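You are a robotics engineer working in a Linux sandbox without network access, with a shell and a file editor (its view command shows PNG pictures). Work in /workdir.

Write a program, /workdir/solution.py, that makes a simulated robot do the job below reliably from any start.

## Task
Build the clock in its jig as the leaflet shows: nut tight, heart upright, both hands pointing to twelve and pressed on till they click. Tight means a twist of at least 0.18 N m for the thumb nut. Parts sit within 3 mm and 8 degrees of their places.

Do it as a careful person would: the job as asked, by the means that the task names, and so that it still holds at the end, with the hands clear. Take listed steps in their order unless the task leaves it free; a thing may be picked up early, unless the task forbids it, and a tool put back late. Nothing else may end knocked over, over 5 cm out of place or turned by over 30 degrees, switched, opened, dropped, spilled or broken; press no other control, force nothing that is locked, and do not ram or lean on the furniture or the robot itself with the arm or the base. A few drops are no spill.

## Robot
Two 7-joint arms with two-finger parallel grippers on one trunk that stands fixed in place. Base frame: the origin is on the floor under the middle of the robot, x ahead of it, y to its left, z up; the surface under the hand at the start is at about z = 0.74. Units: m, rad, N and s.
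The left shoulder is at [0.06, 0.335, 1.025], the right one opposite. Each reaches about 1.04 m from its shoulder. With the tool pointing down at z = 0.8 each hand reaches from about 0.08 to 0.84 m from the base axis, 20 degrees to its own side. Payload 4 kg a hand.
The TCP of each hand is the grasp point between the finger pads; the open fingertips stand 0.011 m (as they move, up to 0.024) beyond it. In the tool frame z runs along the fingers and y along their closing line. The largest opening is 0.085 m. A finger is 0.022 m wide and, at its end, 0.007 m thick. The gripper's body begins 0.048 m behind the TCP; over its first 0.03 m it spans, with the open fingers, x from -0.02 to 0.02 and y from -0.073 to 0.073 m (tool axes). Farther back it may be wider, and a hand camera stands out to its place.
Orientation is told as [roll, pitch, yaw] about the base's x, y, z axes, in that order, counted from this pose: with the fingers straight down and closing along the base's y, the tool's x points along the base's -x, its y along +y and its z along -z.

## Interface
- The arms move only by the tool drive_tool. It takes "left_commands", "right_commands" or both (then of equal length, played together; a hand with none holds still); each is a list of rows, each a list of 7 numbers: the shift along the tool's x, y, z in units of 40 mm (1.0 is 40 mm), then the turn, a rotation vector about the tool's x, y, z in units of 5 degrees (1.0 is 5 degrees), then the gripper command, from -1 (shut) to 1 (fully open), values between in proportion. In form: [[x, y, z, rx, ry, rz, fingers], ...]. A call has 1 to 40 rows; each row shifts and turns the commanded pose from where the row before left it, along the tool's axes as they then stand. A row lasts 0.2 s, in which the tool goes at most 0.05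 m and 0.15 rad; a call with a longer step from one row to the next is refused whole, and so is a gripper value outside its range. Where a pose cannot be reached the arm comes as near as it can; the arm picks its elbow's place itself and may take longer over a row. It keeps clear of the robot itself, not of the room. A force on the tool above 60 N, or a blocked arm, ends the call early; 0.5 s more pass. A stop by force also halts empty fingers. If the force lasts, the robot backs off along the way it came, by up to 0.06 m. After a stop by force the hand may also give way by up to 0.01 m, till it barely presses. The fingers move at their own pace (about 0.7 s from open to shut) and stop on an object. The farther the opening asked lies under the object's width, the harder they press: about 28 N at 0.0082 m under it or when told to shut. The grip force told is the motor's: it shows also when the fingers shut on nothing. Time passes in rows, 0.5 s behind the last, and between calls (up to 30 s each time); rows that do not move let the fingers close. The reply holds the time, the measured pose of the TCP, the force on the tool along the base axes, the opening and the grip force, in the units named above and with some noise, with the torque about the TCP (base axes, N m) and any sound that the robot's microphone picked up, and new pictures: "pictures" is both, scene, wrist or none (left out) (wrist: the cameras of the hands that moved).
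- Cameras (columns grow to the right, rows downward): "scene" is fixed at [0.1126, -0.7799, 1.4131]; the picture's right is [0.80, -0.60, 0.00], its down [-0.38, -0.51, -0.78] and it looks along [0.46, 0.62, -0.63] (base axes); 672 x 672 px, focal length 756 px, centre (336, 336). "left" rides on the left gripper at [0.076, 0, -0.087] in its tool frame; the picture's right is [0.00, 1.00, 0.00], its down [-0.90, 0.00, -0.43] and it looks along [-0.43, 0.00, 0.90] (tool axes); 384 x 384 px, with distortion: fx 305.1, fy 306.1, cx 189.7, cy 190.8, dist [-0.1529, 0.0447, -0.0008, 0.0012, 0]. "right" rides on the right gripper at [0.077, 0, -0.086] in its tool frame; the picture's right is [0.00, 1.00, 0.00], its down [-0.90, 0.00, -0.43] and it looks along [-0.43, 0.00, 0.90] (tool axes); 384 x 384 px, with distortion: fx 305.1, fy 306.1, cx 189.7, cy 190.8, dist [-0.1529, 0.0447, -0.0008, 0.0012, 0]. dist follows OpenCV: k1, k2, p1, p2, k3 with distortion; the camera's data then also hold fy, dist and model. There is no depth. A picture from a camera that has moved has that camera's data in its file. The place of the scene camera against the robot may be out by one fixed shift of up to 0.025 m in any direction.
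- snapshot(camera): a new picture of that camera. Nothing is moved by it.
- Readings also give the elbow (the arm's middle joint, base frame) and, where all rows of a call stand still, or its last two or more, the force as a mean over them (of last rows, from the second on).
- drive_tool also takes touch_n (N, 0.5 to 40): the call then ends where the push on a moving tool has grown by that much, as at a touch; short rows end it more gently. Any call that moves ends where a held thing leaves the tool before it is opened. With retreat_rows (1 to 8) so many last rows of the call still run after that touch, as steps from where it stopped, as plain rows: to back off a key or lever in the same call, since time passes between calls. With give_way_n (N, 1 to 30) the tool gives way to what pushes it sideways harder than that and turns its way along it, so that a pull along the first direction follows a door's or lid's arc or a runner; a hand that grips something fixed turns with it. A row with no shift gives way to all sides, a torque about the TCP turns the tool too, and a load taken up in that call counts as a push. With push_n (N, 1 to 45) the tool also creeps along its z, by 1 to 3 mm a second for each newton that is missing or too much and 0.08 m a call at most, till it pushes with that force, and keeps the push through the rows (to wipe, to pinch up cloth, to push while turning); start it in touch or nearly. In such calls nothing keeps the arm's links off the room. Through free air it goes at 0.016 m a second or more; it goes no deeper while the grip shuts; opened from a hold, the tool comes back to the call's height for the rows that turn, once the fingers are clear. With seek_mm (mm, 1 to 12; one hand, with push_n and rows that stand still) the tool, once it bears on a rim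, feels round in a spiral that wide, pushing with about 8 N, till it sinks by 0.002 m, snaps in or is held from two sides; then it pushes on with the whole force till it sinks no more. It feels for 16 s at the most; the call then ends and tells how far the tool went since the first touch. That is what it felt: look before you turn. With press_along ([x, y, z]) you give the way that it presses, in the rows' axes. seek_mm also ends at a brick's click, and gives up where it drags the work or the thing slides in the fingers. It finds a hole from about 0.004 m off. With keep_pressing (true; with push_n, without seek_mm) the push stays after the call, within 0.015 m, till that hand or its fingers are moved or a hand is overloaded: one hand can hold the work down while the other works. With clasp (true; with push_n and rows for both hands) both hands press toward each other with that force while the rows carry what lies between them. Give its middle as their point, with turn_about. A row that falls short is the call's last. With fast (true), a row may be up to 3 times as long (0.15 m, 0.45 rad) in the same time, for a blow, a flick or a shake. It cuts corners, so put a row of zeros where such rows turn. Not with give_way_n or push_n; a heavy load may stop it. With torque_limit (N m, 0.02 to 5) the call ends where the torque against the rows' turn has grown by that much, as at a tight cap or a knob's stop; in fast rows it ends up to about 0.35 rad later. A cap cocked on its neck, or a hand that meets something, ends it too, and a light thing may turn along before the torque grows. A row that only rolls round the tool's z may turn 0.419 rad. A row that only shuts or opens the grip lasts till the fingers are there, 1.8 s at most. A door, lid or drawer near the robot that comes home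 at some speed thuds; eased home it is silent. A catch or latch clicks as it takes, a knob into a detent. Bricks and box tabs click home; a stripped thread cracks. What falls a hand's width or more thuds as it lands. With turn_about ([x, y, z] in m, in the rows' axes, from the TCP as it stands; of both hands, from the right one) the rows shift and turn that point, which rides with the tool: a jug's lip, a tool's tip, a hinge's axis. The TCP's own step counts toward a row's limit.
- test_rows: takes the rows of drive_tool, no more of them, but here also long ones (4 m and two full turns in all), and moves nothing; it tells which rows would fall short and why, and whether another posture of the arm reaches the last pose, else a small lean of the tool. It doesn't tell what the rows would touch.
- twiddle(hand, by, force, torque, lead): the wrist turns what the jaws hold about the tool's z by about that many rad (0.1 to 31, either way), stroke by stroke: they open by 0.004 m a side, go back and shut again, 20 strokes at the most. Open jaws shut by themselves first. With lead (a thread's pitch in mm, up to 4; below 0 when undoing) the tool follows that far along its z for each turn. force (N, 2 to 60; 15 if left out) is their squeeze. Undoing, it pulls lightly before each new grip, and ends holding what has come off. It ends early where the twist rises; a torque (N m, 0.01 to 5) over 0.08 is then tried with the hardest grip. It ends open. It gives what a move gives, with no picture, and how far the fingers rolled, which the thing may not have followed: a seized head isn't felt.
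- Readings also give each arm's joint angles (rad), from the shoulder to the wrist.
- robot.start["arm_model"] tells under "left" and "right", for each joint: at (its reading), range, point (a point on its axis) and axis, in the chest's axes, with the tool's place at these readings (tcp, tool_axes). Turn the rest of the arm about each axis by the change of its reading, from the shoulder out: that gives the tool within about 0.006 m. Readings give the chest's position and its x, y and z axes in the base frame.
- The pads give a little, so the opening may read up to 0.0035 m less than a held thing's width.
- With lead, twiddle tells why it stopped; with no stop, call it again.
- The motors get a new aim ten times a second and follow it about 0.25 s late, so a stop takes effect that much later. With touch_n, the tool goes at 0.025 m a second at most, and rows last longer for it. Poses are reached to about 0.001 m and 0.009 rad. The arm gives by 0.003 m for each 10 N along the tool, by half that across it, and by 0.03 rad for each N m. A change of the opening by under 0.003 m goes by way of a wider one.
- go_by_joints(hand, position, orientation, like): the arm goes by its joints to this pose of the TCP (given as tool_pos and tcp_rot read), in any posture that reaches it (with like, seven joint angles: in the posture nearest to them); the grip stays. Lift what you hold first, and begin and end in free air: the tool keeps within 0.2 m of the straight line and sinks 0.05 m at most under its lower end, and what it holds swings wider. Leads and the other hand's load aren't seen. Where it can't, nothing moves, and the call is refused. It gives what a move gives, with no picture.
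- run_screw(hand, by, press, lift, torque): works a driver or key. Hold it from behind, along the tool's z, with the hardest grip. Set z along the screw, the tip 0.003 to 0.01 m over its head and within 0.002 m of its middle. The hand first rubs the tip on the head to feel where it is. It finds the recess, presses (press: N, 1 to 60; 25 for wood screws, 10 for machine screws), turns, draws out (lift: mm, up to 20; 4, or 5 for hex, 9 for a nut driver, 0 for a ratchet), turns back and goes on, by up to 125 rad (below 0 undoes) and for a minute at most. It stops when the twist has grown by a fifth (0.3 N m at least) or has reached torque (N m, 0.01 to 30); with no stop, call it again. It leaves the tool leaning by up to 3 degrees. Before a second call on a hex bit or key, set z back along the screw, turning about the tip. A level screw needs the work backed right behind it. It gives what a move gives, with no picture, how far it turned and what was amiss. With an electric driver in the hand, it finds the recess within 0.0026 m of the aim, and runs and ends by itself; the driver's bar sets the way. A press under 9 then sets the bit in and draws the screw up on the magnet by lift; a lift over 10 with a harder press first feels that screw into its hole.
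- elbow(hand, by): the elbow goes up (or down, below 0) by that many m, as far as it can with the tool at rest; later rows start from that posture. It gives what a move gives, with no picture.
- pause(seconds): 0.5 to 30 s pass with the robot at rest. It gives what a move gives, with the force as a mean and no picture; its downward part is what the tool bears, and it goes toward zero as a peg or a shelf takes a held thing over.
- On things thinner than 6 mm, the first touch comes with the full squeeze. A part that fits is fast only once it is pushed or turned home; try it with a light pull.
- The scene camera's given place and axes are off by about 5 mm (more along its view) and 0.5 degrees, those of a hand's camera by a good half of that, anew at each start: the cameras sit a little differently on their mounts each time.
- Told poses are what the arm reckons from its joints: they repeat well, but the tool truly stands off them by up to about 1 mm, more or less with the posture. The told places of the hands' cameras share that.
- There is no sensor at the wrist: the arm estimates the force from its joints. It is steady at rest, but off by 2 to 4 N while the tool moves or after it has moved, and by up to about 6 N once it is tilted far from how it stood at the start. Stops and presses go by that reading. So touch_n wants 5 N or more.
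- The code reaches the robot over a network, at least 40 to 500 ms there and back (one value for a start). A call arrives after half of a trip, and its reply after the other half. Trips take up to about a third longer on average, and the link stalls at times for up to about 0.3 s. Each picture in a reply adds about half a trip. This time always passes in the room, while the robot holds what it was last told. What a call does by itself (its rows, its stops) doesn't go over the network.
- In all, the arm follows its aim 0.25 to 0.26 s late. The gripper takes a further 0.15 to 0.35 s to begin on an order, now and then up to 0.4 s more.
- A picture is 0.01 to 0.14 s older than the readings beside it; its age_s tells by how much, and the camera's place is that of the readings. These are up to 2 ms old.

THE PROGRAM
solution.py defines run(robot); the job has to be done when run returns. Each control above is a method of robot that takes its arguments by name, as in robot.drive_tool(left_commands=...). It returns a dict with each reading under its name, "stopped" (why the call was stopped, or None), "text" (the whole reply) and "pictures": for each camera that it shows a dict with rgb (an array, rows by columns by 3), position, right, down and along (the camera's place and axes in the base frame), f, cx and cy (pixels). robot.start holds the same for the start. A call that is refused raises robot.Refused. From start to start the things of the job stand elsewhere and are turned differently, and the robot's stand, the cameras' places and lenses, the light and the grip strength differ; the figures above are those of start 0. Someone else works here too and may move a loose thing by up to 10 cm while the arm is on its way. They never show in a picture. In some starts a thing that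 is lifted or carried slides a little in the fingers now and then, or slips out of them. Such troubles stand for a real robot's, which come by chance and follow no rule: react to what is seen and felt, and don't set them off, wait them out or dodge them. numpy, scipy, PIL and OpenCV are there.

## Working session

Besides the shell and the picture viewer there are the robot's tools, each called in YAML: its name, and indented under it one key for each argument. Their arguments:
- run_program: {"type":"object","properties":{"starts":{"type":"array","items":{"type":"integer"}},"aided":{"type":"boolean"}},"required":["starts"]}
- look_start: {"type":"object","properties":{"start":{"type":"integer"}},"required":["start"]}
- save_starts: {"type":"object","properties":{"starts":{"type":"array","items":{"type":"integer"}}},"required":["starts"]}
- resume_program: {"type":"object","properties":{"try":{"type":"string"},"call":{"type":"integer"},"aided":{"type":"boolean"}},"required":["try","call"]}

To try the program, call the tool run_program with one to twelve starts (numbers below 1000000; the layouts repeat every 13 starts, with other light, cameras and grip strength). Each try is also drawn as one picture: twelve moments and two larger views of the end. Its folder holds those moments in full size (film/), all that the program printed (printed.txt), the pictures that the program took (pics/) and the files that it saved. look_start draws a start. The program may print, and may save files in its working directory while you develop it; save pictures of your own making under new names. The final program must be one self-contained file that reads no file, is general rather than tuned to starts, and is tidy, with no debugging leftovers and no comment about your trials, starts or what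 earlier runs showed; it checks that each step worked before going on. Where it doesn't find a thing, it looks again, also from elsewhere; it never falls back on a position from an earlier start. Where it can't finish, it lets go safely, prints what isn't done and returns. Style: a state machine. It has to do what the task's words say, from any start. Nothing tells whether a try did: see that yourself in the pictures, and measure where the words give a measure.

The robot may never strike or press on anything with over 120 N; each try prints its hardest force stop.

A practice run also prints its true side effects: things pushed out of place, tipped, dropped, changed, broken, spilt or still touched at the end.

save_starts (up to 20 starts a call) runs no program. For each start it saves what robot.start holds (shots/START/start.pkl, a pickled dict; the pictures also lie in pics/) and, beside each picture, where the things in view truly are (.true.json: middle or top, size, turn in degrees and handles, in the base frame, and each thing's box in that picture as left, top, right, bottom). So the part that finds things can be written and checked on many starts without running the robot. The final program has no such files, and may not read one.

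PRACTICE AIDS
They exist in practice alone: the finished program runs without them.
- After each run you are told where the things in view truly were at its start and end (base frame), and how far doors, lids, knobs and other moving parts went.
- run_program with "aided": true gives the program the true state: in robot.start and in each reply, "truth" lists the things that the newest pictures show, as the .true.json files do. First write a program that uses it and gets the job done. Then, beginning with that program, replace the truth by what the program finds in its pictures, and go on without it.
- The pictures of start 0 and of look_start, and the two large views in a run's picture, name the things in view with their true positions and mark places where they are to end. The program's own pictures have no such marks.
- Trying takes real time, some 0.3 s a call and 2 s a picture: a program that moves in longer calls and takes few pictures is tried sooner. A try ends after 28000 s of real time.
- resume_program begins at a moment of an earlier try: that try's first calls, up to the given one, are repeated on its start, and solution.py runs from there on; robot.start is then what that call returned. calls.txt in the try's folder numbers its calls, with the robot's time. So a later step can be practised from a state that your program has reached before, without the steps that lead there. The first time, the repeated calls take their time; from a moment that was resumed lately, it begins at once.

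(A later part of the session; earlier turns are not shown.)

```bash
cd /workdir && cat src/35_fit.py src/40_bench.py
```

```text
def find_edges(view, shape, pose, reach, others=()):
    """Search the picture across each edge of the body, up to reach pixels to either side.

    Gives the body's edge points, the edges' normals in the picture, the pixels found and their weights.
    """
    eye = apply(inverse(pose), view.eye)
    spacing = max(1.5 * norm(eye) / view.focal[0], np.ptp(shape.points, axis=0).max() / 90)
    edge, fraction = shape.edges(eye, spacing)
    local = shape.on_edges(edge, fraction)
    seen = view.shows(apply(pose, local), others, reach + 2)
    edge, local = edge[seen], local[seen]
    if not len(edge):
        return local, np.zeros((0, 2)), np.zeros((0, 2)), np.zeros(0)
    pixels = view.project(apply(pose, local))
    step = 0.1 * MM * unit(shape.ends[edge, 1] - shape.ends[edge, 0])
    tangent = unit(view.project(apply(pose, local + step)) - pixels)
    normal = tangent[:, ::-1] * [1, -1]
    offsets = np.arange(-reach - 1.5, reach + 1.6, 0.5)
    profile = 0
    for aside in (-1, 0, 1):
        grid = np.float32(pixels[:, None] + normal[:, None] * offsets[:, None] + aside * tangent[:, None])
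        profile = profile + cv2.remap(view.rgb, grid[..., 0], grid[..., 1], cv2.INTER_CUBIC) / 3
    slope = np.linalg.norm(profile[:, 4:] - profile[:, :-4], axis=2)
    before, here, after, offsets = slope[:, :-2], slope[:, 1:-1], slope[:, 2:], offsets[3:-3]
    peaks = np.where((here >= before) & (here >= after), here, 0)
    best = np.arange(len(edge)), (peaks * np.exp(-0.5 * (offsets / reach) ** 2)).argmax(1)
    bend = np.minimum(before[best] - 2 * here[best] + after[best], -1e-6)
    offset = offsets[best[1]] + 0.5 * np.clip(0.5 * (before[best] - after[best]) / bend, -1, 1)
    return local, normal, pixels + normal * offset[:, None], np.clip((peaks[best] - 6) / 30, 0, 1)


def fit(shape, pose, views, slack, reaches=(5, 3, 2, 1.5), axes=None, others=(), mount=None, within=0.8):
    """Move a body until its edges lie on those in the views.

    slack is how far the pose may be out: mm along and degrees about the axes (the base's unless given).
    With mount, the camera's mount is fitted as well, in place. Gives the pose and the share of edges
    that agree to within so many pixels.
    """
    axes = np.eye(3) if axes is None else axes
    pivot = apply(pose, shape.middle)
    scale = np.r_[np.multiply(slack, [MM] * 3 + [DEG] * 3), np.repeat([4 * MM, 0.35 * DEG], 3) * (mount is not None)]
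    loose = np.flatnonzero(scale)
    state = np.zeros(12)
    if mount is not None:
        state[6:] = mount / scale[6:]

    def moved(state):
        change = state * scale
        if mount is not None:
            for view in views:
                view.remount(change[6:])
        return frame(pivot + axes @ change[:3], spin(axes @ change[3:6])) @ frame(-pivot) @ pose

    def misses(state):
        now = moved(state)
        return np.concatenate([((view.project(apply(now, local)) - pixels) * normal).sum(1)
                               for view, (local, normal, pixels, _) in zip(views, found)])

    for reach in reaches:
        found = [find_edges(view, shape, moved(state), reach, others) for view in views]
        strength = np.concatenate([f[3] for f in found])
        if strength.sum() < 5:
            return pose, 0.0
        miss = misses(state)
        slopes = np.array([misses(state + 1e-3 * np.eye(12)[k]) - miss for k in loose]).T / 1e-3
        step = np.zeros(len(loose))
        for _ in range(5):
            weighted = slopes.T * strength / (1 + ((miss + slopes @ step) / (0.3 * reach)) ** 2)
            step = -np.linalg.solve(weighted @ slopes + np.eye(len(loose)), weighted @ miss + state[loose])
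        state[loose] += step
    agree = float(np.mean((np.abs(misses(state)) < within) * np.minimum(3 * strength, 1)))
    if mount is not None:
        mount[:] = (state * scale)[6:]
    return moved(state), agree


def likeness(view, shape, pose, window=0):
    """How well the colours of a view match a small body: the overlap, 0 to 1, and the best pixel within the window."""
    paint = shape.paints[0]
    outlines = [view.project(apply(pose, corners)) for corners in shape.corners]
    margin = max(2, round(6 * MM * view.focal[0] / norm(view.eye - pose[:3, 3])))
    low = np.floor(np.vstack(outlines).min(0)).astype(int) - margin
    size = np.ceil(np.vstack(outlines).max(0)).astype(int) + margin - low
    centre = view.project(pose[:3, 3])
    if size.max() > view.size[0]:
        return 0.0, centre
    drawing = np.zeros(size[::-1], np.uint8)
    depth = [norm(apply(pose, corners.mean(0)) - view.eye) for corners in shape.corners]
    for index in np.argsort(depth)[::-1]:
        shade = {paint: 1, "wood": 2}.get(shape.paints[index], 3)
        cv2.fillConvexPoly(drawing, cv2.convexHull(np.int32((outlines[index] - low) * 16)), shade, cv2.LINE_8, 4)
    around = (cv2.distanceTransform(np.uint8(drawing == 0), cv2.DIST_L2, 3) <= margin) & (drawing == 0)
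    shift = np.float32([[1, 0, window - low[0]], [0, 1, window - low[1]]])
    own, wood, free = (cv2.warpAffine(mask, shift, tuple(map(int, size + 2 * window)))
                       for mask in (view.mask(paint), view.mask("wood"), view.mask(None)))

    def count(mask, region):
        return cv2.matchTemplate(mask, np.float32(region), cv2.TM_CCORR)

    hit = count(own, drawing == 1) + count(wood, drawing == 2) + count(free - own, drawing == 3)
    total = np.maximum(count(free, drawing > 0), 0.5 * (drawing > 0).sum()) + count(own, around)
    _, best, _, place = cv2.minMaxLoc(hit / (total + 1e-6))
    return best, centre + place - window


def rested(shape, turn, x, y, z):
    """The pose in which a body, so turned, lies on height z with its first piece over (x, y)."""
    middle = turn @ shape.middle
    return frame((x - middle[0], y - middle[1], z - (shape.points @ turn[2]).min()), turn)


def search_pose(part, views, spot, floors):
    """Find how a part lies near a spot, on one of the floors, from views of which the first looks down.

    Gives the pose, the likeness of the colours and the share of edges that agree.
    """
    shape, top = part.shape, views[0]
    window = round((8 * MM + 0.5 * np.ptp(shape.points, axis=0).max()) * top.focal[0] / (top.eye[2] - floors[0]))
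    trials = []
    for rest in part.rests:
        period = part.period if abs(rest[2, 2]) > 0.99 else TURN
        for yaw in np.arange(0, max(period, 1e-3) - 1e-6, 12 * DEG):
            pose = rested(shape, spin(Z * yaw) @ rest, *spot, np.mean(floors))
            trials.append((*likeness(top, shape, pose, window=window), pose))
    ranked = sorted(trials, key=lambda trial: -trial[0])[:40]
    trials = []
    for (score, pixel, pose), floor in itertools.product(ranked, floors):
        pose = frame(top.at_height(pixel, pose[2, 3] + floor - np.mean(floors)), pose[:3, :3])
        trials.append((score + sum(likeness(view, shape, pose, window=2)[0] for view in views[1:]), pose))
    trials.sort(key=lambda trial: -trial[0])
    results, tried = [], []
    for _, pose in trials:
        if len(tried) < 5 and all(part.difference(pose, other) > 28 * DEG for other in tried):
            tried.append(pose)
            pose, agree = settle(part, pose, views)
            score = np.mean([likeness(view, shape, pose)[0] for view in views])
            results.append((score + 0.3 * agree + 0.02 * (lean(pose) < DEG), pose, score, agree))
    _, pose, score, agree = max(results, key=lambda result: result[0])
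    gap = min((apply(pose, shape.points)[:, 2].min() - floor for floor in floors), key=abs)
    if abs(gap) < 4.5 * MM:
        pose, _ = fit(shape, frame(-gap * Z) @ pose, [top], (2, 2, 0, 0, 0, 0), (3, 2, 1.5))
    return pose, score, agree


def settle(part, pose, views):
    """Fit a resting part freely, then set it exactly level where it nearly is."""
    twist = 12 if part.period else 0
    pose, agree = fit(part.shape, pose, views, (3, 3, 2, 8, 8, twist), (4, 3, 2, 1.5), axes=None if twist else pose[:3, :3])
    for level in (0, 90 * DEG, 180 * DEG):
        if abs(lean(pose) - level) < 9 * DEG:
            middle = apply(pose, part.shape.middle)
            turn = spin(unit(np.cross(Z, pose[:3, 2])) * (level - lean(pose)))
            pose = frame(middle, turn) @ frame(-middle) @ pose
            pose, agree = fit(part.shape, pose, views, (2, 2, 1, 0, 0, 8), (2, 1.5))
    return pose, agree


def turned_to_holes(pose, views):
    """Turn a dial till its holes, the one for the pin too, lie on the darkest places of the views."""
    disc = np.vstack([ring(1.8, corners=6), [0, 0]])
    holes = np.array([hour_place(hour) for hour in range(12)] + [[-46, 0]] * 3)
    points = np.c_[(holes[:, None] + disc).reshape(-1, 2), np.full(len(holes) * len(disc), 10)] * MM
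    poses = [pose @ upright(0, 0, 0, yaw) for yaw in np.arange(360) * DEG]
    places = np.array([apply(turned, points) for turned in poses])
    darkness = 0
    for view in views:
        pixels = np.float32(view.project(places))
        dark = np.float32(np.clip(-view.tones[..., 2], 0, 0.8) * view.free)
        darkness = darkness + cv2.remap(dark, pixels[..., 0], pixels[..., 1], cv2.INTER_LINEAR).sum(1)
    return poses[darkness.argmax()]


def fit_dial(start, views, mount=None, tilt=0):
    """The pose of a dial that lies about as at the start, level unless some tilt is allowed, and the agreement."""
    slack = (12, 12, 1 + tilt, tilt, tilt, 0)
    pose, _ = fit(PLAIN_DIAL, start, views, slack, (16, 12, 8, 5, 3, 2), mount=mount)
    return fit(DIAL, turned_to_holes(pose, views), views, (3, 3, 1, tilt / 4, tilt / 4, 2), (4, 3, 2, 1.5), mount=mount)


def search_dial(views, spot):
    """The pose of the dial, lying on the table near a spot or propped on something, and the agreement."""
    hubs, best = [views[0].largest(*WARM), views[0].project(spot + 19 * MM * Z)], (None, 0.0)
    starts = [(0, np.eye(3)), *itertools.product((14, 28, 44), tipped(range(0, 360, 60), (0, 13)))]
    for (height, turn), hub in itertools.product(starts, [hub for hub in hubs if hub is not None]):
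        start = frame(views[0].at_height(hub, spot[2] + (height + 19) * MM), turn) @ frame(-19 * MM * Z)
        best = max(best, fit_dial(start, views, tilt=8 if height else 0), key=lambda result: result[1])
        if best[1] > 0.8:
            break
    return best


def has_paint(views, part, pose):
    """Whether the view with the least glare shows the part's own paint on it; brass passes for any warm paint."""
    insides = [view.tones[cv2.erode(np.uint8(view.silhouette(part.shape, pose, [part.paint]) & view.free), np.ones((5, 5))) > 0]
               for view in views]
    tone = min((np.median(tones, axis=0) for tones in insides if len(tones)), key=lambda tone: tone[2], default=np.zeros(3))
    paint = min(set(PAINTS) - {"brass"}, key=lambda paint: paint_cost(tone, paint))
    return paint == part.paint or part.paint == "brass" and paint in WARM


def find_hold(part, hold, view):
    """How a part sits in the fingers now: its pose in the tool frame, and the agreement.

    It is taken to sit as it was gripped unless the view shows clearly that it has slid down or turned.
    """
    shape, held = part.shape, view.tool @ hold
    axes, pivot = spin(Z * (azimuth(view.tool[:3, 1]) - 90 * DEG)), apply(held, shape.middle)
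    large, twisty = part.kind in ("movement", "dial"), part.kind in ("dial", "hand") or shape is HEART

    def rated(pose, agree, bonus):
        alike = 0.0 if part.kind == "dial" else likeness(view, shape, pose)[0]
        return agree + alike + bonus, pose, max(agree, 0.7 * alike)

    pose, agree = fit(shape, held, [view], (0.6, 1, 0.5, 0, 1, 2 * twisty), (4, 3, 2), axes=axes, within=1.4)
    results = [rated(pose, agree, 0.15 - 0.1 * max(0.0, norm(apply(pose, shape.middle) - pivot) / MM - 2.2))]
    pitches = (0, -10, 10, -30, 30, -60, 60) if part.kind == "peg" else (0, -10, 10)
    for sink, pitch, twist in itertools.product((0, 4, 8, 12), pitches, (0, -11, 11) if twisty else (0,)):
        turn = spin(axes[:, 1] * pitch * DEG) @ spin(held[:3, 2] * twist * DEG)
        start = frame(pivot - sink * MM * Z, turn) @ frame(-pivot) @ held
        slack = (1 if large or abs(pitch) > 10 else 0.1, 1, 3, large, 5 if large or pitch else 0, 6 * twisty)
        pose, agree = fit(shape, start, [view], slack, (10, 6, 3, 2, 2), axes=axes, within=1.4)
        sunk, turned = pivot[2] - apply(pose, shape.middle)[2], part.difference(pose, held)
        if sunk > -(2 + abs(pitch) / 10) * MM and turned < (abs(pitch) + 20) * DEG and (sunk > 2.5 * MM or turned > 4 * DEG):
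            results.append(rated(pose, agree, -0.06 * bool(pitch)))
    _, pose, agree = max(results, key=lambda result: result[0])
    return inverse(view.tool) @ pose, agree

# ---------------------------------------------------------------- the table

class Bench:
    """A map of the paints on the table in 1 mm cells, and the bodies known to stand on it."""

    CORNER, CELLS = np.array([0.15, -0.9]), np.array([1000, 1600])
    PLANE = 12 * MM         # height at which pictures are laid on the map
    LOOSE = 25 * MM         # no small loose part is taller
    TALL = 65 * MM          # nor is the movement, or a dial that is propped on something
    FLAT = 14 * MM          # no loose wooden plate is taller

    def __init__(self, top):
        self.top = top
        self.jig = self.leaflet = None
        self.built = {}     # the pose of each part that is in the clock
        self.tallest = self.TALL
        self.wipe()

    def wipe(self):
        self.labels = np.full(self.CELLS, -1, np.int8)
        self.slant = np.full(self.CELLS, np.inf, np.float32)
        self.distances = None

    def cell(self, points):
        cells = np.clip(np.round((np.asarray(points)[..., :2] - self.CORNER) / MM).astype(int), 0, self.CELLS - 1)
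        return cells[..., 0], cells[..., 1]

    def place(self, cells):
        return self.CORNER + np.asarray(cells) * MM

    def bodies(self, but=None):
        """The jig and the parts in it, as shapes with poses."""
        return [(JIG, self.jig)] + [(part.shape, pose) for part, pose in self.built.items() if part is not but]

    def add(self, view, without=(), grace=0.35):
        """Lay a view on the map where it looks down about as steeply as the one before."""
        labels = view.labels.copy()

        def cover(shape, pose, label, paints=None):
            labels[(cv2.dilate(np.uint8(view.silhouette(shape, pose, paints)), np.ones((7, 7))) > 0) & view.free] = label

        if self.leaflet is not None:
            cover(LEAFLET, self.leaflet, -1)
            for shape, pose in self.bodies():
                cover(shape, pose, LABEL["wood"], set(shape.paints) - {"wood"})
        for shape, pose in without:
            cover(shape, pose, LABEL["table"])
        height = view.eye[2] - self.top - self.PLANE
        (i0, i1), (j0, j1) = self.cell(view.eye + np.array([[-0.8], [0.8]]) * height)
        grid = self.place(np.stack(np.mgrid[i0:i1 + 1, j0:j1 + 1], -1))
        pixels = np.float32(view.project(np.dstack([grid, np.full(grid.shape[:2], self.top + self.PLANE)])))
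        seen = cv2.remap(np.float32(labels), pixels[..., 0], pixels[..., 1], cv2.INTER_NEAREST, borderValue=-1)
        slant = np.linalg.norm(grid - view.eye[:2], axis=2) / height
        window = np.s_[i0:i1 + 1, j0:j1 + 1]
        newer = (seen >= 0) & (slant < np.minimum(self.slant[window] + grace, 0.8))
        self.labels[window][newer], self.slant[window][newer] = seen[newer], slant[newer]
        self.distances = None

    def erase(self, shape, pose):
        """Take a body off the map."""
        mask = np.zeros(self.CELLS, np.uint8)
        for corners in shape.corners:
            cv2.fillConvexPoly(mask, cv2.convexHull(np.int32(np.c_[self.cell(apply(pose, corners))][:, ::-1])), 1)
        self.labels[cv2.dilate(mask, np.ones((13, 13))) > 0] = LABEL["table"]
        self.distances = None

    def painted(self, *paints):
        return np.uint8(np.isin(self.labels, [LABEL[paint] for paint in paints]))

    def find_plate(self, shape, period):
        """Where the map best shows a large wooden body standing free: (score, pose)."""
        step, reach = 4, 30
        wood, table, white, yellow = (cv2.resize(np.float32(self.painted(*paints)), None, fx=1 / step, fy=1 / step,
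                                                 interpolation=cv2.INTER_AREA)
                                      for paints in (("wood",), ("table",), family("white"), WARM))
        best = (-1.0, None)
        for yaw in np.arange(-period / 2, period / 2 + 1e-6, 4 * DEG):
            drawing = np.zeros((2 * reach + 1,) * 2, np.uint8)
            for paint, corners in zip(shape.paints, shape.corners):
                outline = (corners @ spin(Z * yaw).T)[:, 1::-1] / (step * MM) + reach
                shade = {"wood": 1, "white": 2, "yellow": 3}.get(paint, 1)
                cv2.fillConvexPoly(drawing, cv2.convexHull(np.int32(outline * 16)), shade, cv2.LINE_8, 4)
            around = (cv2.dilate(drawing, np.ones((7, 7))) > 0) & (drawing == 0)
            terms = [(wood, drawing == 1, 2.0), (white, drawing == 2, 0.5), (yellow, drawing == 3, 0.5), (table, around, 1.0)]
            terms = [term for term in terms if term[1].any()]
            score = sum(cv2.filter2D(mask, -1, np.float32(region) * weight / region.sum()) for mask, region, weight in terms)
            _, peak, _, (j, i) = cv2.minMaxLoc(score / sum(term[2] for term in terms))
            if peak > best[0]:
                best = peak, upright(*self.place((np.array([i, j]) + 0.5) * step), self.top, yaw)
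        return best

    def spots(self, part):
        """Places where the map shows the part's paint, those most like it first."""
        mask = cv2.morphologyEx(self.painted(*family(part.paint)), cv2.MORPH_OPEN, np.ones((5, 5)))
        count, blobs, stats, middles = cv2.connectedComponentsWithStats(mask)
        size = np.ptp(part.shape.points[:, :2], axis=0).max() / MM
        found = []
        for number in range(1, count):
            j, i, width, height, area = stats[number]
            window = np.s_[max(i - 8, 0):i + height + 8, max(j - 8, 0):j + width + 8]
            blob, labels = blobs[window] == number, self.labels[window]
            beside = labels[(cv2.dilate(np.uint8(blob), np.ones((13, 13))) > 0) & ~blob & (labels >= 0)]
            if not 60 < area < 9000 or not len(beside) or np.mean(beside == LABEL["table"]) < 0.2 > np.mean(beside == LABEL["wood"]):
                continue
            length = 2 * cv2.minEnclosingCircle(np.float32(np.argwhere(blob)))[1]
            doubt = abs(math.log(length / (size + 5))) + 0.3 * (1 - np.mean(labels[blob] == LABEL[part.paint]))
            if doubt < 0.75:
                found.append((doubt + 0.3 * np.mean(beside != LABEL["table"]), self.place(middles[number][::-1])))
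        return [place for _, place in sorted(found, key=lambda spot: spot[0])]

    def floors(self, spot):
        """Heights of the surfaces on which something near a spot may lie."""
        i, j = self.cell(spot)
        off_centre = norm(spot - self.jig[:2, 3]) / MM
        if off_centre < 100 and len(self.built) >= 2:
            heights = [36.3] + [45.6] * int(off_centre < 35) + [0] * int(off_centre > 90)
        elif off_centre < 105:
            heights = [0, 10, 20, 26]
        else:
            wood = np.mean(self.labels[max(i - 25, 0):i + 26, max(j - 25, 0):j + 26] == LABEL["wood"])
            heights = [0] + [10, 14] * int(wood > 0.25)
        return [self.top + height * MM for height in heights]

    def room(self):
        """Distance of each cell from the loose parts, and from flat wooden things."""
        if self.distances is None:
            loose = np.uint8((self.labels > LABEL["white"]) & (self.labels != LABEL["wood"]))
            flat = cv2.circle(self.painted("wood"), tuple(map(int, self.cell(self.jig[:2, 3])))[::-1], 125, 0, -1)
            self.distances = [cv2.distanceTransform(1 - cv2.morphologyEx(mask, cv2.MORPH_OPEN, np.ones((4, 4))),
                                                    cv2.DIST_L2, 5) * MM for mask in (loose, flat)]
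        return self.distances

    def open_spots(self, radius, near, shoulder):
        """Places in the open and in easy reach of a shoulder, for something of that radius: (cost, place)."""
        other = cv2.morphologyEx(1 - self.painted("table"), cv2.MORPH_OPEN, np.ones((5, 5)))
        places = np.mgrid[0.36:0.74:0.01, -0.62:0.2:0.01].reshape(2, -1).T
        room = np.minimum(cv2.distanceTransform(1 - other, cv2.DIST_L2, 5)[self.cell(places)] * MM,
                          np.linalg.norm(places - self.jig[:2, 3], axis=1) - 0.11) - radius
        cost = (20 * np.maximum(0.06 - room, 0) + 200 * np.maximum(0.02 - room, 0) + 1.5 * np.linalg.norm(places - near, axis=1)
                + 30 * np.maximum(np.abs(np.linalg.norm(places - shoulder[:2], axis=1) - 0.53) - 0.1, 0))
        spots = []
        for _ in range(6):
            spots.append((cost.min(), places[cost.argmin()]))
            cost = np.where(np.linalg.norm(places - spots[-1][1], axis=1) < 0.08, np.inf, cost)
        return spots

    def clearance(self, points, enough):
        """How near the points come to anything on the table; a gap that is enough counts as wide
        toward the table and toward bodies whose place is known well."""
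        height, cells = points[:, 2] - self.top, self.cell(points)
        gap = height.min()
        for shape, pose in self.bodies():
            local = apply(inverse(pose), points)
            near = ((local > shape.points.min(0) - 0.01) & (local < shape.points.max(0) + 0.01)).all(1)
            if near.any():
                gap = min(gap, shape.gaps(local[near]).min())
        loose, flat = self.room()
        return min(gap * 0.008 / enough, np.maximum(loose[cells], height - self.LOOSE).min(),
                   np.maximum(flat[cells], (height - self.FLAT) * 0.008 / enough).min(),
                   BEHIND_LEAFLET.gaps(apply(inverse(self.leaflet), points)).min() - 0.004)

    def headroom(self, points):
        """How far the points are above everything, taken broadly, and from the leaflet."""
        if self.jig is None:
            return points[:, 2].min() - self.top - 0.2
        skyline = np.full(len(points), self.top + self.tallest)
        for shape, pose in self.bodies():
            near = np.linalg.norm(points[:, :2] - pose[:2, 3], axis=1) < shape.radius + 0.025
            skyline[near] = np.maximum(skyline[near], pose[2, 3] + shape.points[:, 2].max())
        return min((points[:, 2] - skyline).min(), BEHIND_LEAFLET.gaps(apply(inverse(self.leaflet), points)).min())
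```

```bash
cd /workdir && cat src/80_build.py
```

```text
# ---------------------------------------------------------------- the job

SURVEY_PLACES = {"left": ((0.45, 0.45), (0.75, 0.45), (0.72, 0.15), (0.45, 0.15)),
                 "right": ((0.45, -0.5), (0.72, -0.5), (0.70, -0.15), (0.45, -0.15))}
SURVEY_SHIFTS = ((0, 0), (0.04, 0.12), (-0.04, -0.12))
CALIBRATION_VIEWS = ((0.24, 0, 25), (0.22, 85, 10), (0.22, -85, 10), (0.19, 0, -5))     # distance, twist, tilt
SLANTS = ((0, -5 * DEG), (75 * DEG, 50 * DEG), (-75 * DEG, 50 * DEG))                   # twist, tilt
NUT_TORQUE = 0.27
CLICK_PUSH = 20
NUT_DOWN = 19.3 * MM    # height of the tight nut above the underside of the dial


class State(Enum):
    SURVEY = auto()
    CALIBRATE = auto()
    FIND_JIG = auto()
    CHOOSE = auto()
    LOCATE = auto()
    PLAN = auto()
    GRASP = auto()
    SET_DOWN = auto()
    ALIGN = auto()
    POINT = auto()
    SEAT = auto()
    CHECK = auto()
    TIGHTEN = auto()
    INSPECT = auto()
    RECOVER = auto()
    FINISH = auto()
    DONE = auto()


# How often a state may be entered for one part before the job is given up.
PATIENCE = {State.SURVEY: 4, State.LOCATE: 30, State.TIGHTEN: 4, State.INSPECT: 4, State.RECOVER: 14}


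class Builder:
    """The state machine: each state is a method that does its step, checks it and gives the next state."""

    def __init__(self, robot):
        self.robot = robot
        self.bench = Bench(TABLE_HEIGHT)
        self.arms = self.right, self.left = [Arm(robot, side, self.bench) for side in ("right", "left")]
        self.planner = Planner(self.arms, self.bench)
        self.steps = leaflet_steps()
        self.movement, self.dial, self.nut = self.steps[:3]
        self.state, self.visits = State.SURVEY, Counter()
        self.arm = self.right       # the arm at work
        self.part = self.pose = self.move = None        # the part in question, where it lies and how it is to be moved
        self.hints = {}             # where to look first for a part
        self.clicked = set()        # the hands that were heard to click
        self.overview, self.views = [], []
        self.misses = 0             # seatings that failed since the part was taken
        self.blocker = None         # a part that keeps the fingers from another
        self.suspects = []          # paints and places that were looked at for being in the way
        self.ready = self.tight = self.inspected = False

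    def run(self):
        while self.state is not State.DONE:
            self.visits[self.state, self.part] += 1
            if self.visits[self.state, self.part] > PATIENCE.get(self.state, math.inf):
                self.state = State.FINISH
            try:
                self.state = getattr(self, self.state.name.lower())()
            except (Trouble, self.robot.Refused) as trouble:
                print(f"{self.state.name}{' ' + self.part.name if self.part else ''}: {trouble}")
                self.state = State.RECOVER

    # ---- helpers

    def use(self, arm):
        """Take an arm to work, with the other one out of the way."""
        if arm is not self.arm and norm(self.arm.stance - self.arm.home) > 0.01:
            self.arm.travel(self.arm.home, WIDE)
        self.arm = arm
        return arm

    def on_table(self, spot):
        return np.r_[spot[:2], self.bench.top]

    def redraw(self):
        self.bench.wipe()
        for arm, view in self.overview:
            view.remount(arm.mount)
            self.bench.add(view, grace=0)

    def waiting(self):
        return [part for part in self.steps if part not in self.bench.built]

    def seat_of(self, part):
        """Where a part belongs."""
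        bench = self.bench
        if part is self.movement:
            return bench.jig @ upright(0, 0, 10 * MM)
        if part is self.dial:
            spindle = bench.built[self.movement][:3, 3]
            return upright(*spindle[:2], bench.jig[2, 3] + 26.3 * MM, azimuth(spindle - apply(bench.jig, [-46 * MM, 0, 0])))
        place = hour_place(part.hour) * MM if part.hour else (0, 0)
        return bench.built[self.dial] @ upright(*place, part.seat * MM)

    def in_place(self, part, pose):
        seat = self.seat_of(part)
        off = pose[:3, 3] - seat[:3, 3]
        turned = lean(pose) if part is self.nut or part.kind == "hand" else part.difference(pose, seat)
        return norm(off[:2]) < 2.6 * MM and -9 * MM < off[2] < 2.6 * MM and turned < 5.5 * DEG

    def under_dial(self, points):
        """Whether any of the points is where the dial will cover it or bar the way to it."""
        return np.linalg.norm(points[:, :2] - self.bench.jig[:2, 3], axis=1).min() < 0.106

    def sight_dial(self, views, others=()):
        """Put the dial where these views show it, so that their errors cancel."""
        bodies = [*self.bench.bodies(but=self.dial), *others]
        pose, agree = fit(DIAL, self.bench.built[self.dial], views, (1.5, 1.5, 0.5, 0, 0, 0.4), (6, 4, 2, 1.5), others=bodies)
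        if agree > 0.5:
            self.bench.built[self.dial] = pose
        return agree > 0.5

    def measure(self, part, views):
        """The pose of a part if the views show it in its place."""
        pose, agree = fit(part.shape, self.seat_of(part), views, (1, 1, 2, 0, 0, 4 * bool(part.period)),
                          others=self.bench.bodies(but=part))
        return pose if agree > 0.55 and self.in_place(part, pose) else None

    def suspect(self, parts, place, reach):
        """Turn to the nearest of these parts that may reach to so near a place, unless it was looked at before."""
        near = [(norm(spot - place) - np.ptp(part.shape.points[:, 0]) / 2, part, spot)
                for part in parts for spot in self.bench.spots(part) if norm(spot - place) > 0.008
                and all(paint != part.paint or norm(spot - old) > 0.012 for paint, old in self.suspects)]
        distance, part, spot = min(near, key=lambda found: found[0], default=(math.inf, None, None))
        if distance < reach:
            self.suspects.append((part.paint, spot))
            self.part, self.hints[part] = part, spot
        return distance < reach

    def look_at_clock(self, *directions):
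        target = self.bench.jig[:3, 3] + 0.03 * Z
        return [self.use(self.right).look(target, 0.21, twist * DEG, tilt * DEG) for twist, tilt in directions]

    def look_again(self, reason, spot):
        print(f"the {self.part.name} {reason}")
        self.hints[self.part] = spot[:2]
        return State.LOCATE

    def carry(self, height):
        """Bring the part over where it is to be put, and see how it sits in the fingers there."""
        part, move, arm = self.part, self.move, self.arm
        view = arm.travel(arm.above(move.put, height), picture=True)
        hold, agree = find_hold(part, move.hold, view)
        if agree > 0.35:
            move.hold, arm.load = hold, apply(hold, part.shape.points[::3])
        return view, agree > 0.35

    def release(self):
        """Open the fingers a little and go up; gives the view from there."""
        self.arm.load = EMPTY
        self.arm.grip(min(max(self.arm.opening + 2 * MM, self.move.width) + 6 * MM, WIDE))
        self.arm.rise(0.04, picture=True)
        return self.arm.view()

    # ---- states

    def survey(self):
        """Picture the whole table from above, each time from a little elsewhere."""
        shift = SURVEY_SHIFTS[(self.visits[State.SURVEY, self.part] - 1) % len(SURVEY_SHIFTS)]
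        self.overview = [(arm, self.use(arm).look(self.on_table(np.add(place, shift)), 0.4))
                         for arm in (self.left, self.right) for place in SURVEY_PLACES[arm.side]]
        self.redraw()
        if self.ready:
            return State.LOCATE
        self.bench.jig = self.bench.find_plate(JIG, TURN / 2)[1]
        self.bench.leaflet = self.bench.jig @ LEAFLET_FROM_JIG
        return State.CALIBRATE

    def calibrate(self):
        """Find how the hands' cameras sit, each from several views of a large thing."""
        for arm, shapes in ((self.left, (BOARD, JIG)), (self.right, (DIAL, JIG))):
            for shape in shapes:
                _, pose = self.bench.find_plate(shape, DEG if shape is DIAL else TURN / 2)
                views = [self.use(arm).look(pose[:3, 3], distance, twist * DEG, tilt * DEG)
                         for distance, twist, tilt in CALIBRATION_VIEWS]
                mount = np.zeros(6)
                if shape is DIAL:
                    _, agree = fit_dial(pose, views, mount)
                else:
                    _, agree = fit(shape, pose, views, (12, 12, 1, 0, 0, 5), (16, 12, 8, 5, 3, 2, 1.5), mount=mount)
                if agree > 0.65:
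                    arm.mount = mount
                    break
            else:
                raise Trouble(f"the {arm.side} camera's views do not agree")
        self.redraw()
        return State.FIND_JIG

    def find_jig(self):
        """Measure the jig, and the leaflet behind it."""
        pose, views = self.bench.jig, self.look_at_clock((0, 25), (-60, 10))
        pose, agree = max((fit(JIG, pose @ upright(0, 0, 0, turn), views, (6, 6, 1, 0, 0, 4), (8, 5, 3, 2, 1.5))
                           for turn in (0, TURN / 2)), key=lambda result: result[1])
        if agree < 0.5:
            raise Trouble("the jig is not seen clearly")
        self.bench.jig = pose
        self.bench.leaflet, _ = max((fit(LEAFLET, pose @ upright(0, aside * MM, 0) @ LEAFLET_FROM_JIG,
                                         [view for _, view in self.overview], (10, 10, 0, 0, 0, 2), (14, 10, 6, 3))
                                     for aside in (-30, -15, 0, 15, 30)), key=lambda result: result[1])
        self.redraw()
        self.bench.add(views[0])
        self.ready = True
        return State.CHOOSE

    def choose(self):
        """Take up the leaflet's next step, or first a part that the dial would cover."""
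        waiting = self.waiting()
        if self.nut not in waiting and not self.tight:
            return State.TIGHTEN
        if not waiting:
            self.part = None
            return State.FINISH if self.inspected else State.INSPECT
        self.part = waiting[0]
        if self.part in (self.movement, self.dial):
            self.suspect(self.steps[2:], self.bench.jig[:2, 3], 0.106)
        return State.LOCATE

    def locate(self):
        """Look closely at the places where the part may be, until it is found."""
        part, tried = self.part, []
        due = part is self.waiting()[0]
        while len(tried) < (7 if due else 1):
            if part in self.hints:
                spots = [self.hints.pop(part)]
            elif part is self.dial:
                spots = [self.bench.find_plate(DIAL, DEG)[1][:2, 3], self.bench.jig[:2, 3]]
            else:
                spots = self.bench.spots(part)
            spot = next((spot for spot in spots if all(norm(spot - old) > 0.012 for old in tried)), None)
            if spot is None:
                break
            tried.append(spot)
            self.pose = self.examine(spot)
            if self.pose is not None:
                return State.PLAN
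        return State.SURVEY if due else State.CHOOSE

    def examine(self, spot):
        """The pose of the part if it lies near the spot, from a view from above and one aslant."""
        part, floors = self.part, self.bench.floors(spot)
        at_seat = part is self.waiting()[0] and norm(self.seat_of(part)[:2, 3] - spot) < 0.015
        if at_seat:
            floors += [self.seat_of(part)[2, 3] + height * MM for height in (0, min(part.entry, 10))]
        target = np.r_[spot, np.mean(floors) + 0.01]
        distance = 0.24 if part in (self.movement, self.dial) else 0.19
        arm = self.use(min(self.arms, key=lambda arm: arm.viewpoint(target, distance)[1] + 40 * arm.shyness))
        self.views = [arm.look(target, distance, 0, CAMERA_TILT + (0, -16, 16)[self.visits[State.SURVEY, part] % 3] * DEG)]
        self.bench.add(self.views[0])
        if part is not self.dial and not at_seat:
            spot = min(self.bench.spots(part), key=lambda other: norm(other - spot), default=None)
            if spot is None or norm(spot - target[:2]) > 0.035:
                return None
        slant = min(SLANTS, key=lambda slant: arm.viewpoint(target, distance, *slant)[1] + 5 * abs(slant[0]))
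        self.views.append(arm.look(target, distance, *slant))
        if at_seat and self.dial in self.bench.built:
            self.sight_dial(self.views)
        if at_seat and (pose := self.measure(part, self.views)) is not None:
            return pose
        if part is self.dial:
            pose, agree = search_dial(self.views, self.on_table(spot))
            return pose if agree > 0.6 else None
        pose, score, agree = search_pose(part, self.views, spot, floors)
        return pose if score > 0.45 and agree > 0.45 and has_paint(self.views, part, pose) else None

    def plan(self):
        """Choose a move to the seat or, if there is no good one, to a handier place on the table."""
        part, pose = self.part, self.pose
        due = part is self.waiting()[0]
        if not due and part is not self.blocker and not self.under_dial(apply(pose, part.shape.points)):
            return State.CHOOSE
        if due and self.in_place(part, pose) and (part.kind != "hand" or part in self.clicked):
            self.bench.built[part] = pose
            return State.CHOOSE
        self.bench.add(self.views[0], without=[(part.shape, pose)])
        limit = 6 + 3 * self.visits[State.SET_DOWN, part]
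        move = due and self.planner.to_seat(part, pose, self.seat_of(part), limit) or self.planner.to_table(part, pose, 25)
        self.bench.add(self.views[0])
        if move is None or move.crowding > 2:
            others = [other for other in self.waiting()[1:] if other is not part and other is not self.dial]
            if self.suspect(others, apply(pose, part.shape.middle)[:2], np.ptp(part.shape.points[:, 1]) / 2 + 0.02):
                self.blocker = self.part
                return State.LOCATE
        if move is None:
            raise Trouble("there is no way to take it")
        self.move = move
        return State.GRASP

    def grasp(self):
        """Make sure from just above that the part is still there, take it and lift it."""
        part, move, arm = self.part, self.move, self.use(self.move.arm)
        self.planner.failed.append(move.grasp)
        view = arm.travel(arm.above(move.grasp, 0.04), move.opening, picture=True)
        pose, agree = fit(part.shape, self.pose, [view], (2, 2, 0.2, 0, 0, 2 * bool(part.period)), (6, 4, 2, 1.5),
                          others=self.bench.bodies())
        if agree < 0.4 or (part is not self.dial and likeness(view, part.shape, pose)[0] < 0.35):
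            return self.look_again("is no longer where it was", apply(self.pose, part.shape.middle))
        if not arm.lower(arm.stance_of(pose @ inverse(move.hold)), step=3 * MM):
            raise Trouble("the fingers meet something on the way to it")
        move.hold[(0, 2), 3] = (inverse(arm.tool) @ pose)[(0, 2), 3]
        arm.grip(SHUT, picture=True)
        if not -5.5 * MM < arm.opening - move.width < 2 * MM:
            raise Trouble(f"the fingers closed to {arm.opening / MM:.0f} mm on it")
        gripped, agree = fit(part.shape, arm.tool @ move.hold, [arm.view()], (1.5, 1.5, 0, 0, 0, 4 * bool(part.period)),
                             (4, 3, 2), others=self.bench.bodies(), within=1.4)
        if agree > 0.5:
            move.hold = inverse(arm.tool) @ gripped
        self.planner.failed.pop()
        self.bench.erase(part.shape, pose)
        self.bench.tallest, self.misses, self.blocker = Bench.LOOSE, 0, None
        arm.load, arm.held, arm.clicked = apply(move.hold, part.shape.points[::3]), arm.opening, False
        if part.kind == "hand" and move.final and self.in_place(part, pose):
            return State.POINT      # it may be fast on its shaft, and is not pulled
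        arm.rise(0.03)
        return State.ALIGN if move.final else State.SET_DOWN

    def set_down(self):
        """Put the part on the table, to be taken anew."""
        part, move, arm = self.part, self.move, self.arm
        self.carry(0.03)
        put = move.put.copy()
        if abs(upright_tilt(move.hold) - put[4]) < 15 * DEG and part.kind == "peg":
            put[4] = upright_tilt(move.hold)
        arm.lower(raised(put, self.bench.top - MM - arm.points(put)[:, 2].min()), 3 * MM, 2.5 * MM)
        self.hints[part] = apply(arm.tool @ move.hold, part.shape.middle)[:2]
        if part is self.movement:
            self.bench.tallest = Bench.TALL
        self.release()
        return State.LOCATE

    def align(self):
        """Bring the part just over its seat, and aim anew by a picture of both."""
        part, move, arm = self.part, self.move, self.arm
        before = move.hold
        view, seen = self.carry((part.entry + 12) * MM)
        if not seen:
            raise Trouble("it is not seen clearly in the fingers")
        slid = inverse(before) @ move.hold
        if part.kind == "hand" and (abs(slid[2, 3]) > 2.5 * MM or lean(slid) > 5 * DEG) and self.visits[State.RECOVER, part] < 5:
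            raise Trouble("it has slid too far in the fingers to be pressed on")
        held, shift = [(part.shape, arm.tool @ move.hold)], np.eye(4)
        if part is self.movement:
            jig, agree = fit(JIG, self.bench.jig, [view], (1.5, 1.5, 0.5, 0, 0, 0.4), (6, 4, 2, 1.5), others=held)
            shift = jig @ inverse(self.bench.jig) if agree > 0.4 else shift
        elif part is not self.dial:
            self.sight_dial([view], held)
        seat = shift @ self.seat_of(part)
        move.put = min(seatings(arm, part, move.hold, seat), key=lambda stance: abs(stance[3] - move.put[3]))
        if arm.strain(move.put) > 1.05 or self.planner.crowding(move.put, move.width) > 15:
            raise Trouble("it cannot be seated as it lies in the fingers now")
        over = arm.above(move.put, (part.entry + 8) * MM)
        arm.drive(arm.line(np.r_[over[:2], max(over[2], arm.stance[2]), over[3:]]))
        return State.POINT if part.kind == "hand" else State.SEAT

    def point(self):
        """Thread a hand onto its shaft, short of the click, and turn it till it is seen to point to twelve."""
        part, move, arm, seat = self.part, self.move, self.arm, self.seat_of(self.part)
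        for _ in range(3):
            short = raised(move.put, 3.5 * MM)
            if arm.clicked or arm.tool[2, 3] < short[2] + 2 * MM or arm.lower(short):
                break
            arm.circle(np.r_[short[:2], arm.tool[2, 3] - 1.5 * MM, short[3:]])
            move.put[:2] = arm.tool[:2, 3]
        for _ in range(0 if arm.clicked else 3):
            arm.drive([], still=1, picture=True)
            hold, agree = find_hold(part, move.hold, arm.view())
            off = wrap(azimuth(seat[:3, 0]) - azimuth((arm.tool @ hold)[:3, 0]))
            if agree < 0.35 or abs(off) < 2 * DEG:
                break
            turn = upright(*seat[:3, 3], off) @ frame(-seat[:3, 3])
            move.hold, move.put = hold, arm.stance_of(turn @ tool_pose(move.put))
            arm.drive(arm.line(np.r_[move.put[:2], arm.stance[2], move.put[3:]]))
        return State.SEAT

    def seat(self):
        """Lower the part into its seat, feel for the way in if it stands on a rim, and press it home."""
        part, arm = self.part, self.arm
        arm.lower(raised(self.move.put, -3 * MM), near=6 * MM)
        home = self.push_home(2.5 * MM)
        if not home:
            arm.press(10, seek_mm=4)
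            found = "it sank" in (arm.reply["stopped"] or "")
            home = self.push_home(5 * MM if found and part.kind == "peg" else 2.5 * MM)
        if home and part.kind == "hand" and not arm.clicked:
            arm.drive([], still=1, picture=True)
            home = self.measure(part, [arm.view()]) is not None
            for force in (CLICK_PUSH, part.force) if home else ():
                arm.press(force)
        if home:
            return State.CHECK
        self.misses += 1
        arm.rise(0.02)
        if self.misses >= 3:
            raise Trouble("it does not go into its seat")
        return State.ALIGN

    def push_home(self, within):
        """Press the part down for as long as it sinks; tells whether it is so near the depth of its seat then."""
        arm = self.arm
        for _ in range(6):
            before = arm.tool[2, 3]
            arm.press(self.part.force)
            if arm.tool[2, 3] - self.move.put[2] < within or arm.clicked and self.part.kind == "hand":
                return True
            if before - arm.tool[2, 3] < 2 * MM:
                break
        return False

    def check(self):
        """Let go, and see that the part sits where it belongs."""
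        part = self.part
        if self.arm.clicked:
            self.clicked.add(part)
        views = [self.release()]
        if part in (self.movement, self.dial):
            views = self.look_at_clock((0, 25), (-60, 5))
        else:
            self.sight_dial(views)
        pose = self.measure(part, views)
        if pose is None or part.kind == "hand" and part not in self.clicked:
            return self.look_again("is not seen to be in its place", self.seat_of(part)[:3, 3])
        self.bench.built[part] = pose
        return State.CHOOSE

    def tighten(self):
        """Run the nut down its thread with the fingers, till it takes the full twist and turns no more."""
        arm, dial = self.use(self.right), self.bench.built[self.dial]
        stance = arm.stance_of(tool_pose([*apply(dial, [0, 0, NUT_DOWN + finger_tip(0.025) + 2.7 * MM]), math.pi, 0]))
        arm.travel(arm.above(stance, 0.03), 0.036)
        if not arm.lower(stance, step=3 * MM):
            raise Trouble("the fingers meet something on the way to it")
        if self.visits[State.TIGHTEN, self.part] > 1:
            arm.twiddle(-4, NUT_TORQUE * 2)
        tight = any(arm.twiddle(31, NUT_TORQUE) for _ in range(10))
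        arm.grip(0.04)
        arm.rise(0.04)
        views = self.look_at_clock((0, 25), (-60, -5))
        self.sight_dial(views)
        down = self.bench.built[self.dial] @ upright(0, 0, NUT_DOWN)
        pose, agree = fit(NUT, down @ upright(0, 0, 3 * MM), views, (1, 1, 3, 0, 0, 10))
        if not tight or agree < 0.4 or pose[2, 3] - down[2, 3] > 2.5 * MM:
            raise Trouble("it is not down and tight")
        self.bench.built[self.nut], self.tight = down, True
        return State.CHOOSE

    def inspect(self):
        """Look the whole clock over, and take up again any peg or hand that is not in its place."""
        views = self.look_at_clock((0, 25), (-70, 0), (70, 0))
        self.sight_dial(views)
        astray = [part for part in self.steps[3:] if self.measure(part, views) is None]
        for part in astray:
            print(f"the {part.name} is not seen to be in its place")
            del self.bench.built[part]
        self.bench.add(views[0])
        self.inspected = not astray
        return State.CHOOSE

    def recover(self):
        """Get the hand clear; then set down what it holds, or look around where things went wrong."""
        arm = self.arm
        arm.resync()
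        if len(arm.load):
            arm.rise(0.01)
            self.move.put = self.planner.unload(self.part, self.move)
            if self.move.put is not None:
                return State.SET_DOWN
            self.put_down_here()
        if self.part in (self.movement, self.dial):
            self.bench.tallest = Bench.TALL
        self.suspects.clear()
        arm.grip(min(max(arm.opening + 6 * MM, 0.02), WIDE))
        arm.rise(0.02)
        if not self.ready:
            return State.SURVEY
        if self.part in self.waiting():
            here = arm.stance[:2].copy()
            self.bench.add(arm.look(self.on_table(here), 0.3), grace=1)
            near = [spot for spot in self.bench.spots(self.part) if norm(spot - here) < 0.12 and self.part is not self.dial]
            self.hints[self.part] = min(near, key=lambda spot: norm(spot - here), default=here)
        return State.CHOOSE

    def put_down_here(self):
        """Lower what is held onto whatever is under it, and let go."""
        arm = self.arm
        arm.lower(raised(arm.stance, self.bench.top - arm.points(arm.stance)[:, 2].min()), step=3 * MM)
        self.release()

    def finish(self):
        """Let go, take the hands away and tell what is left undone."""
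        try:
            if len(self.arm.load):
                self.put_down_here()
            for arm in (self.arm, *self.arms):
                if norm(arm.stance - arm.home) > 0.01:
                    arm.travel(arm.home, WIDE)
        except (Trouble, self.robot.Refused) as trouble:
            print(f"the hands are not clear: {trouble}")
        undone = [f"fit the {part.name}" for part in self.waiting()] + ["tighten the nut"] * (not self.tight)
        undone += [f"point the {part.name} to twelve" for part, pose in self.bench.built.items()
                   if part.kind == "hand" and part.difference(pose, self.seat_of(part)) > 8 * DEG]
        print("Not done: " + ", ".join(undone) if undone else "The clock is built.")
        return State.DONE


def run(robot):
    Builder(robot).run()
```

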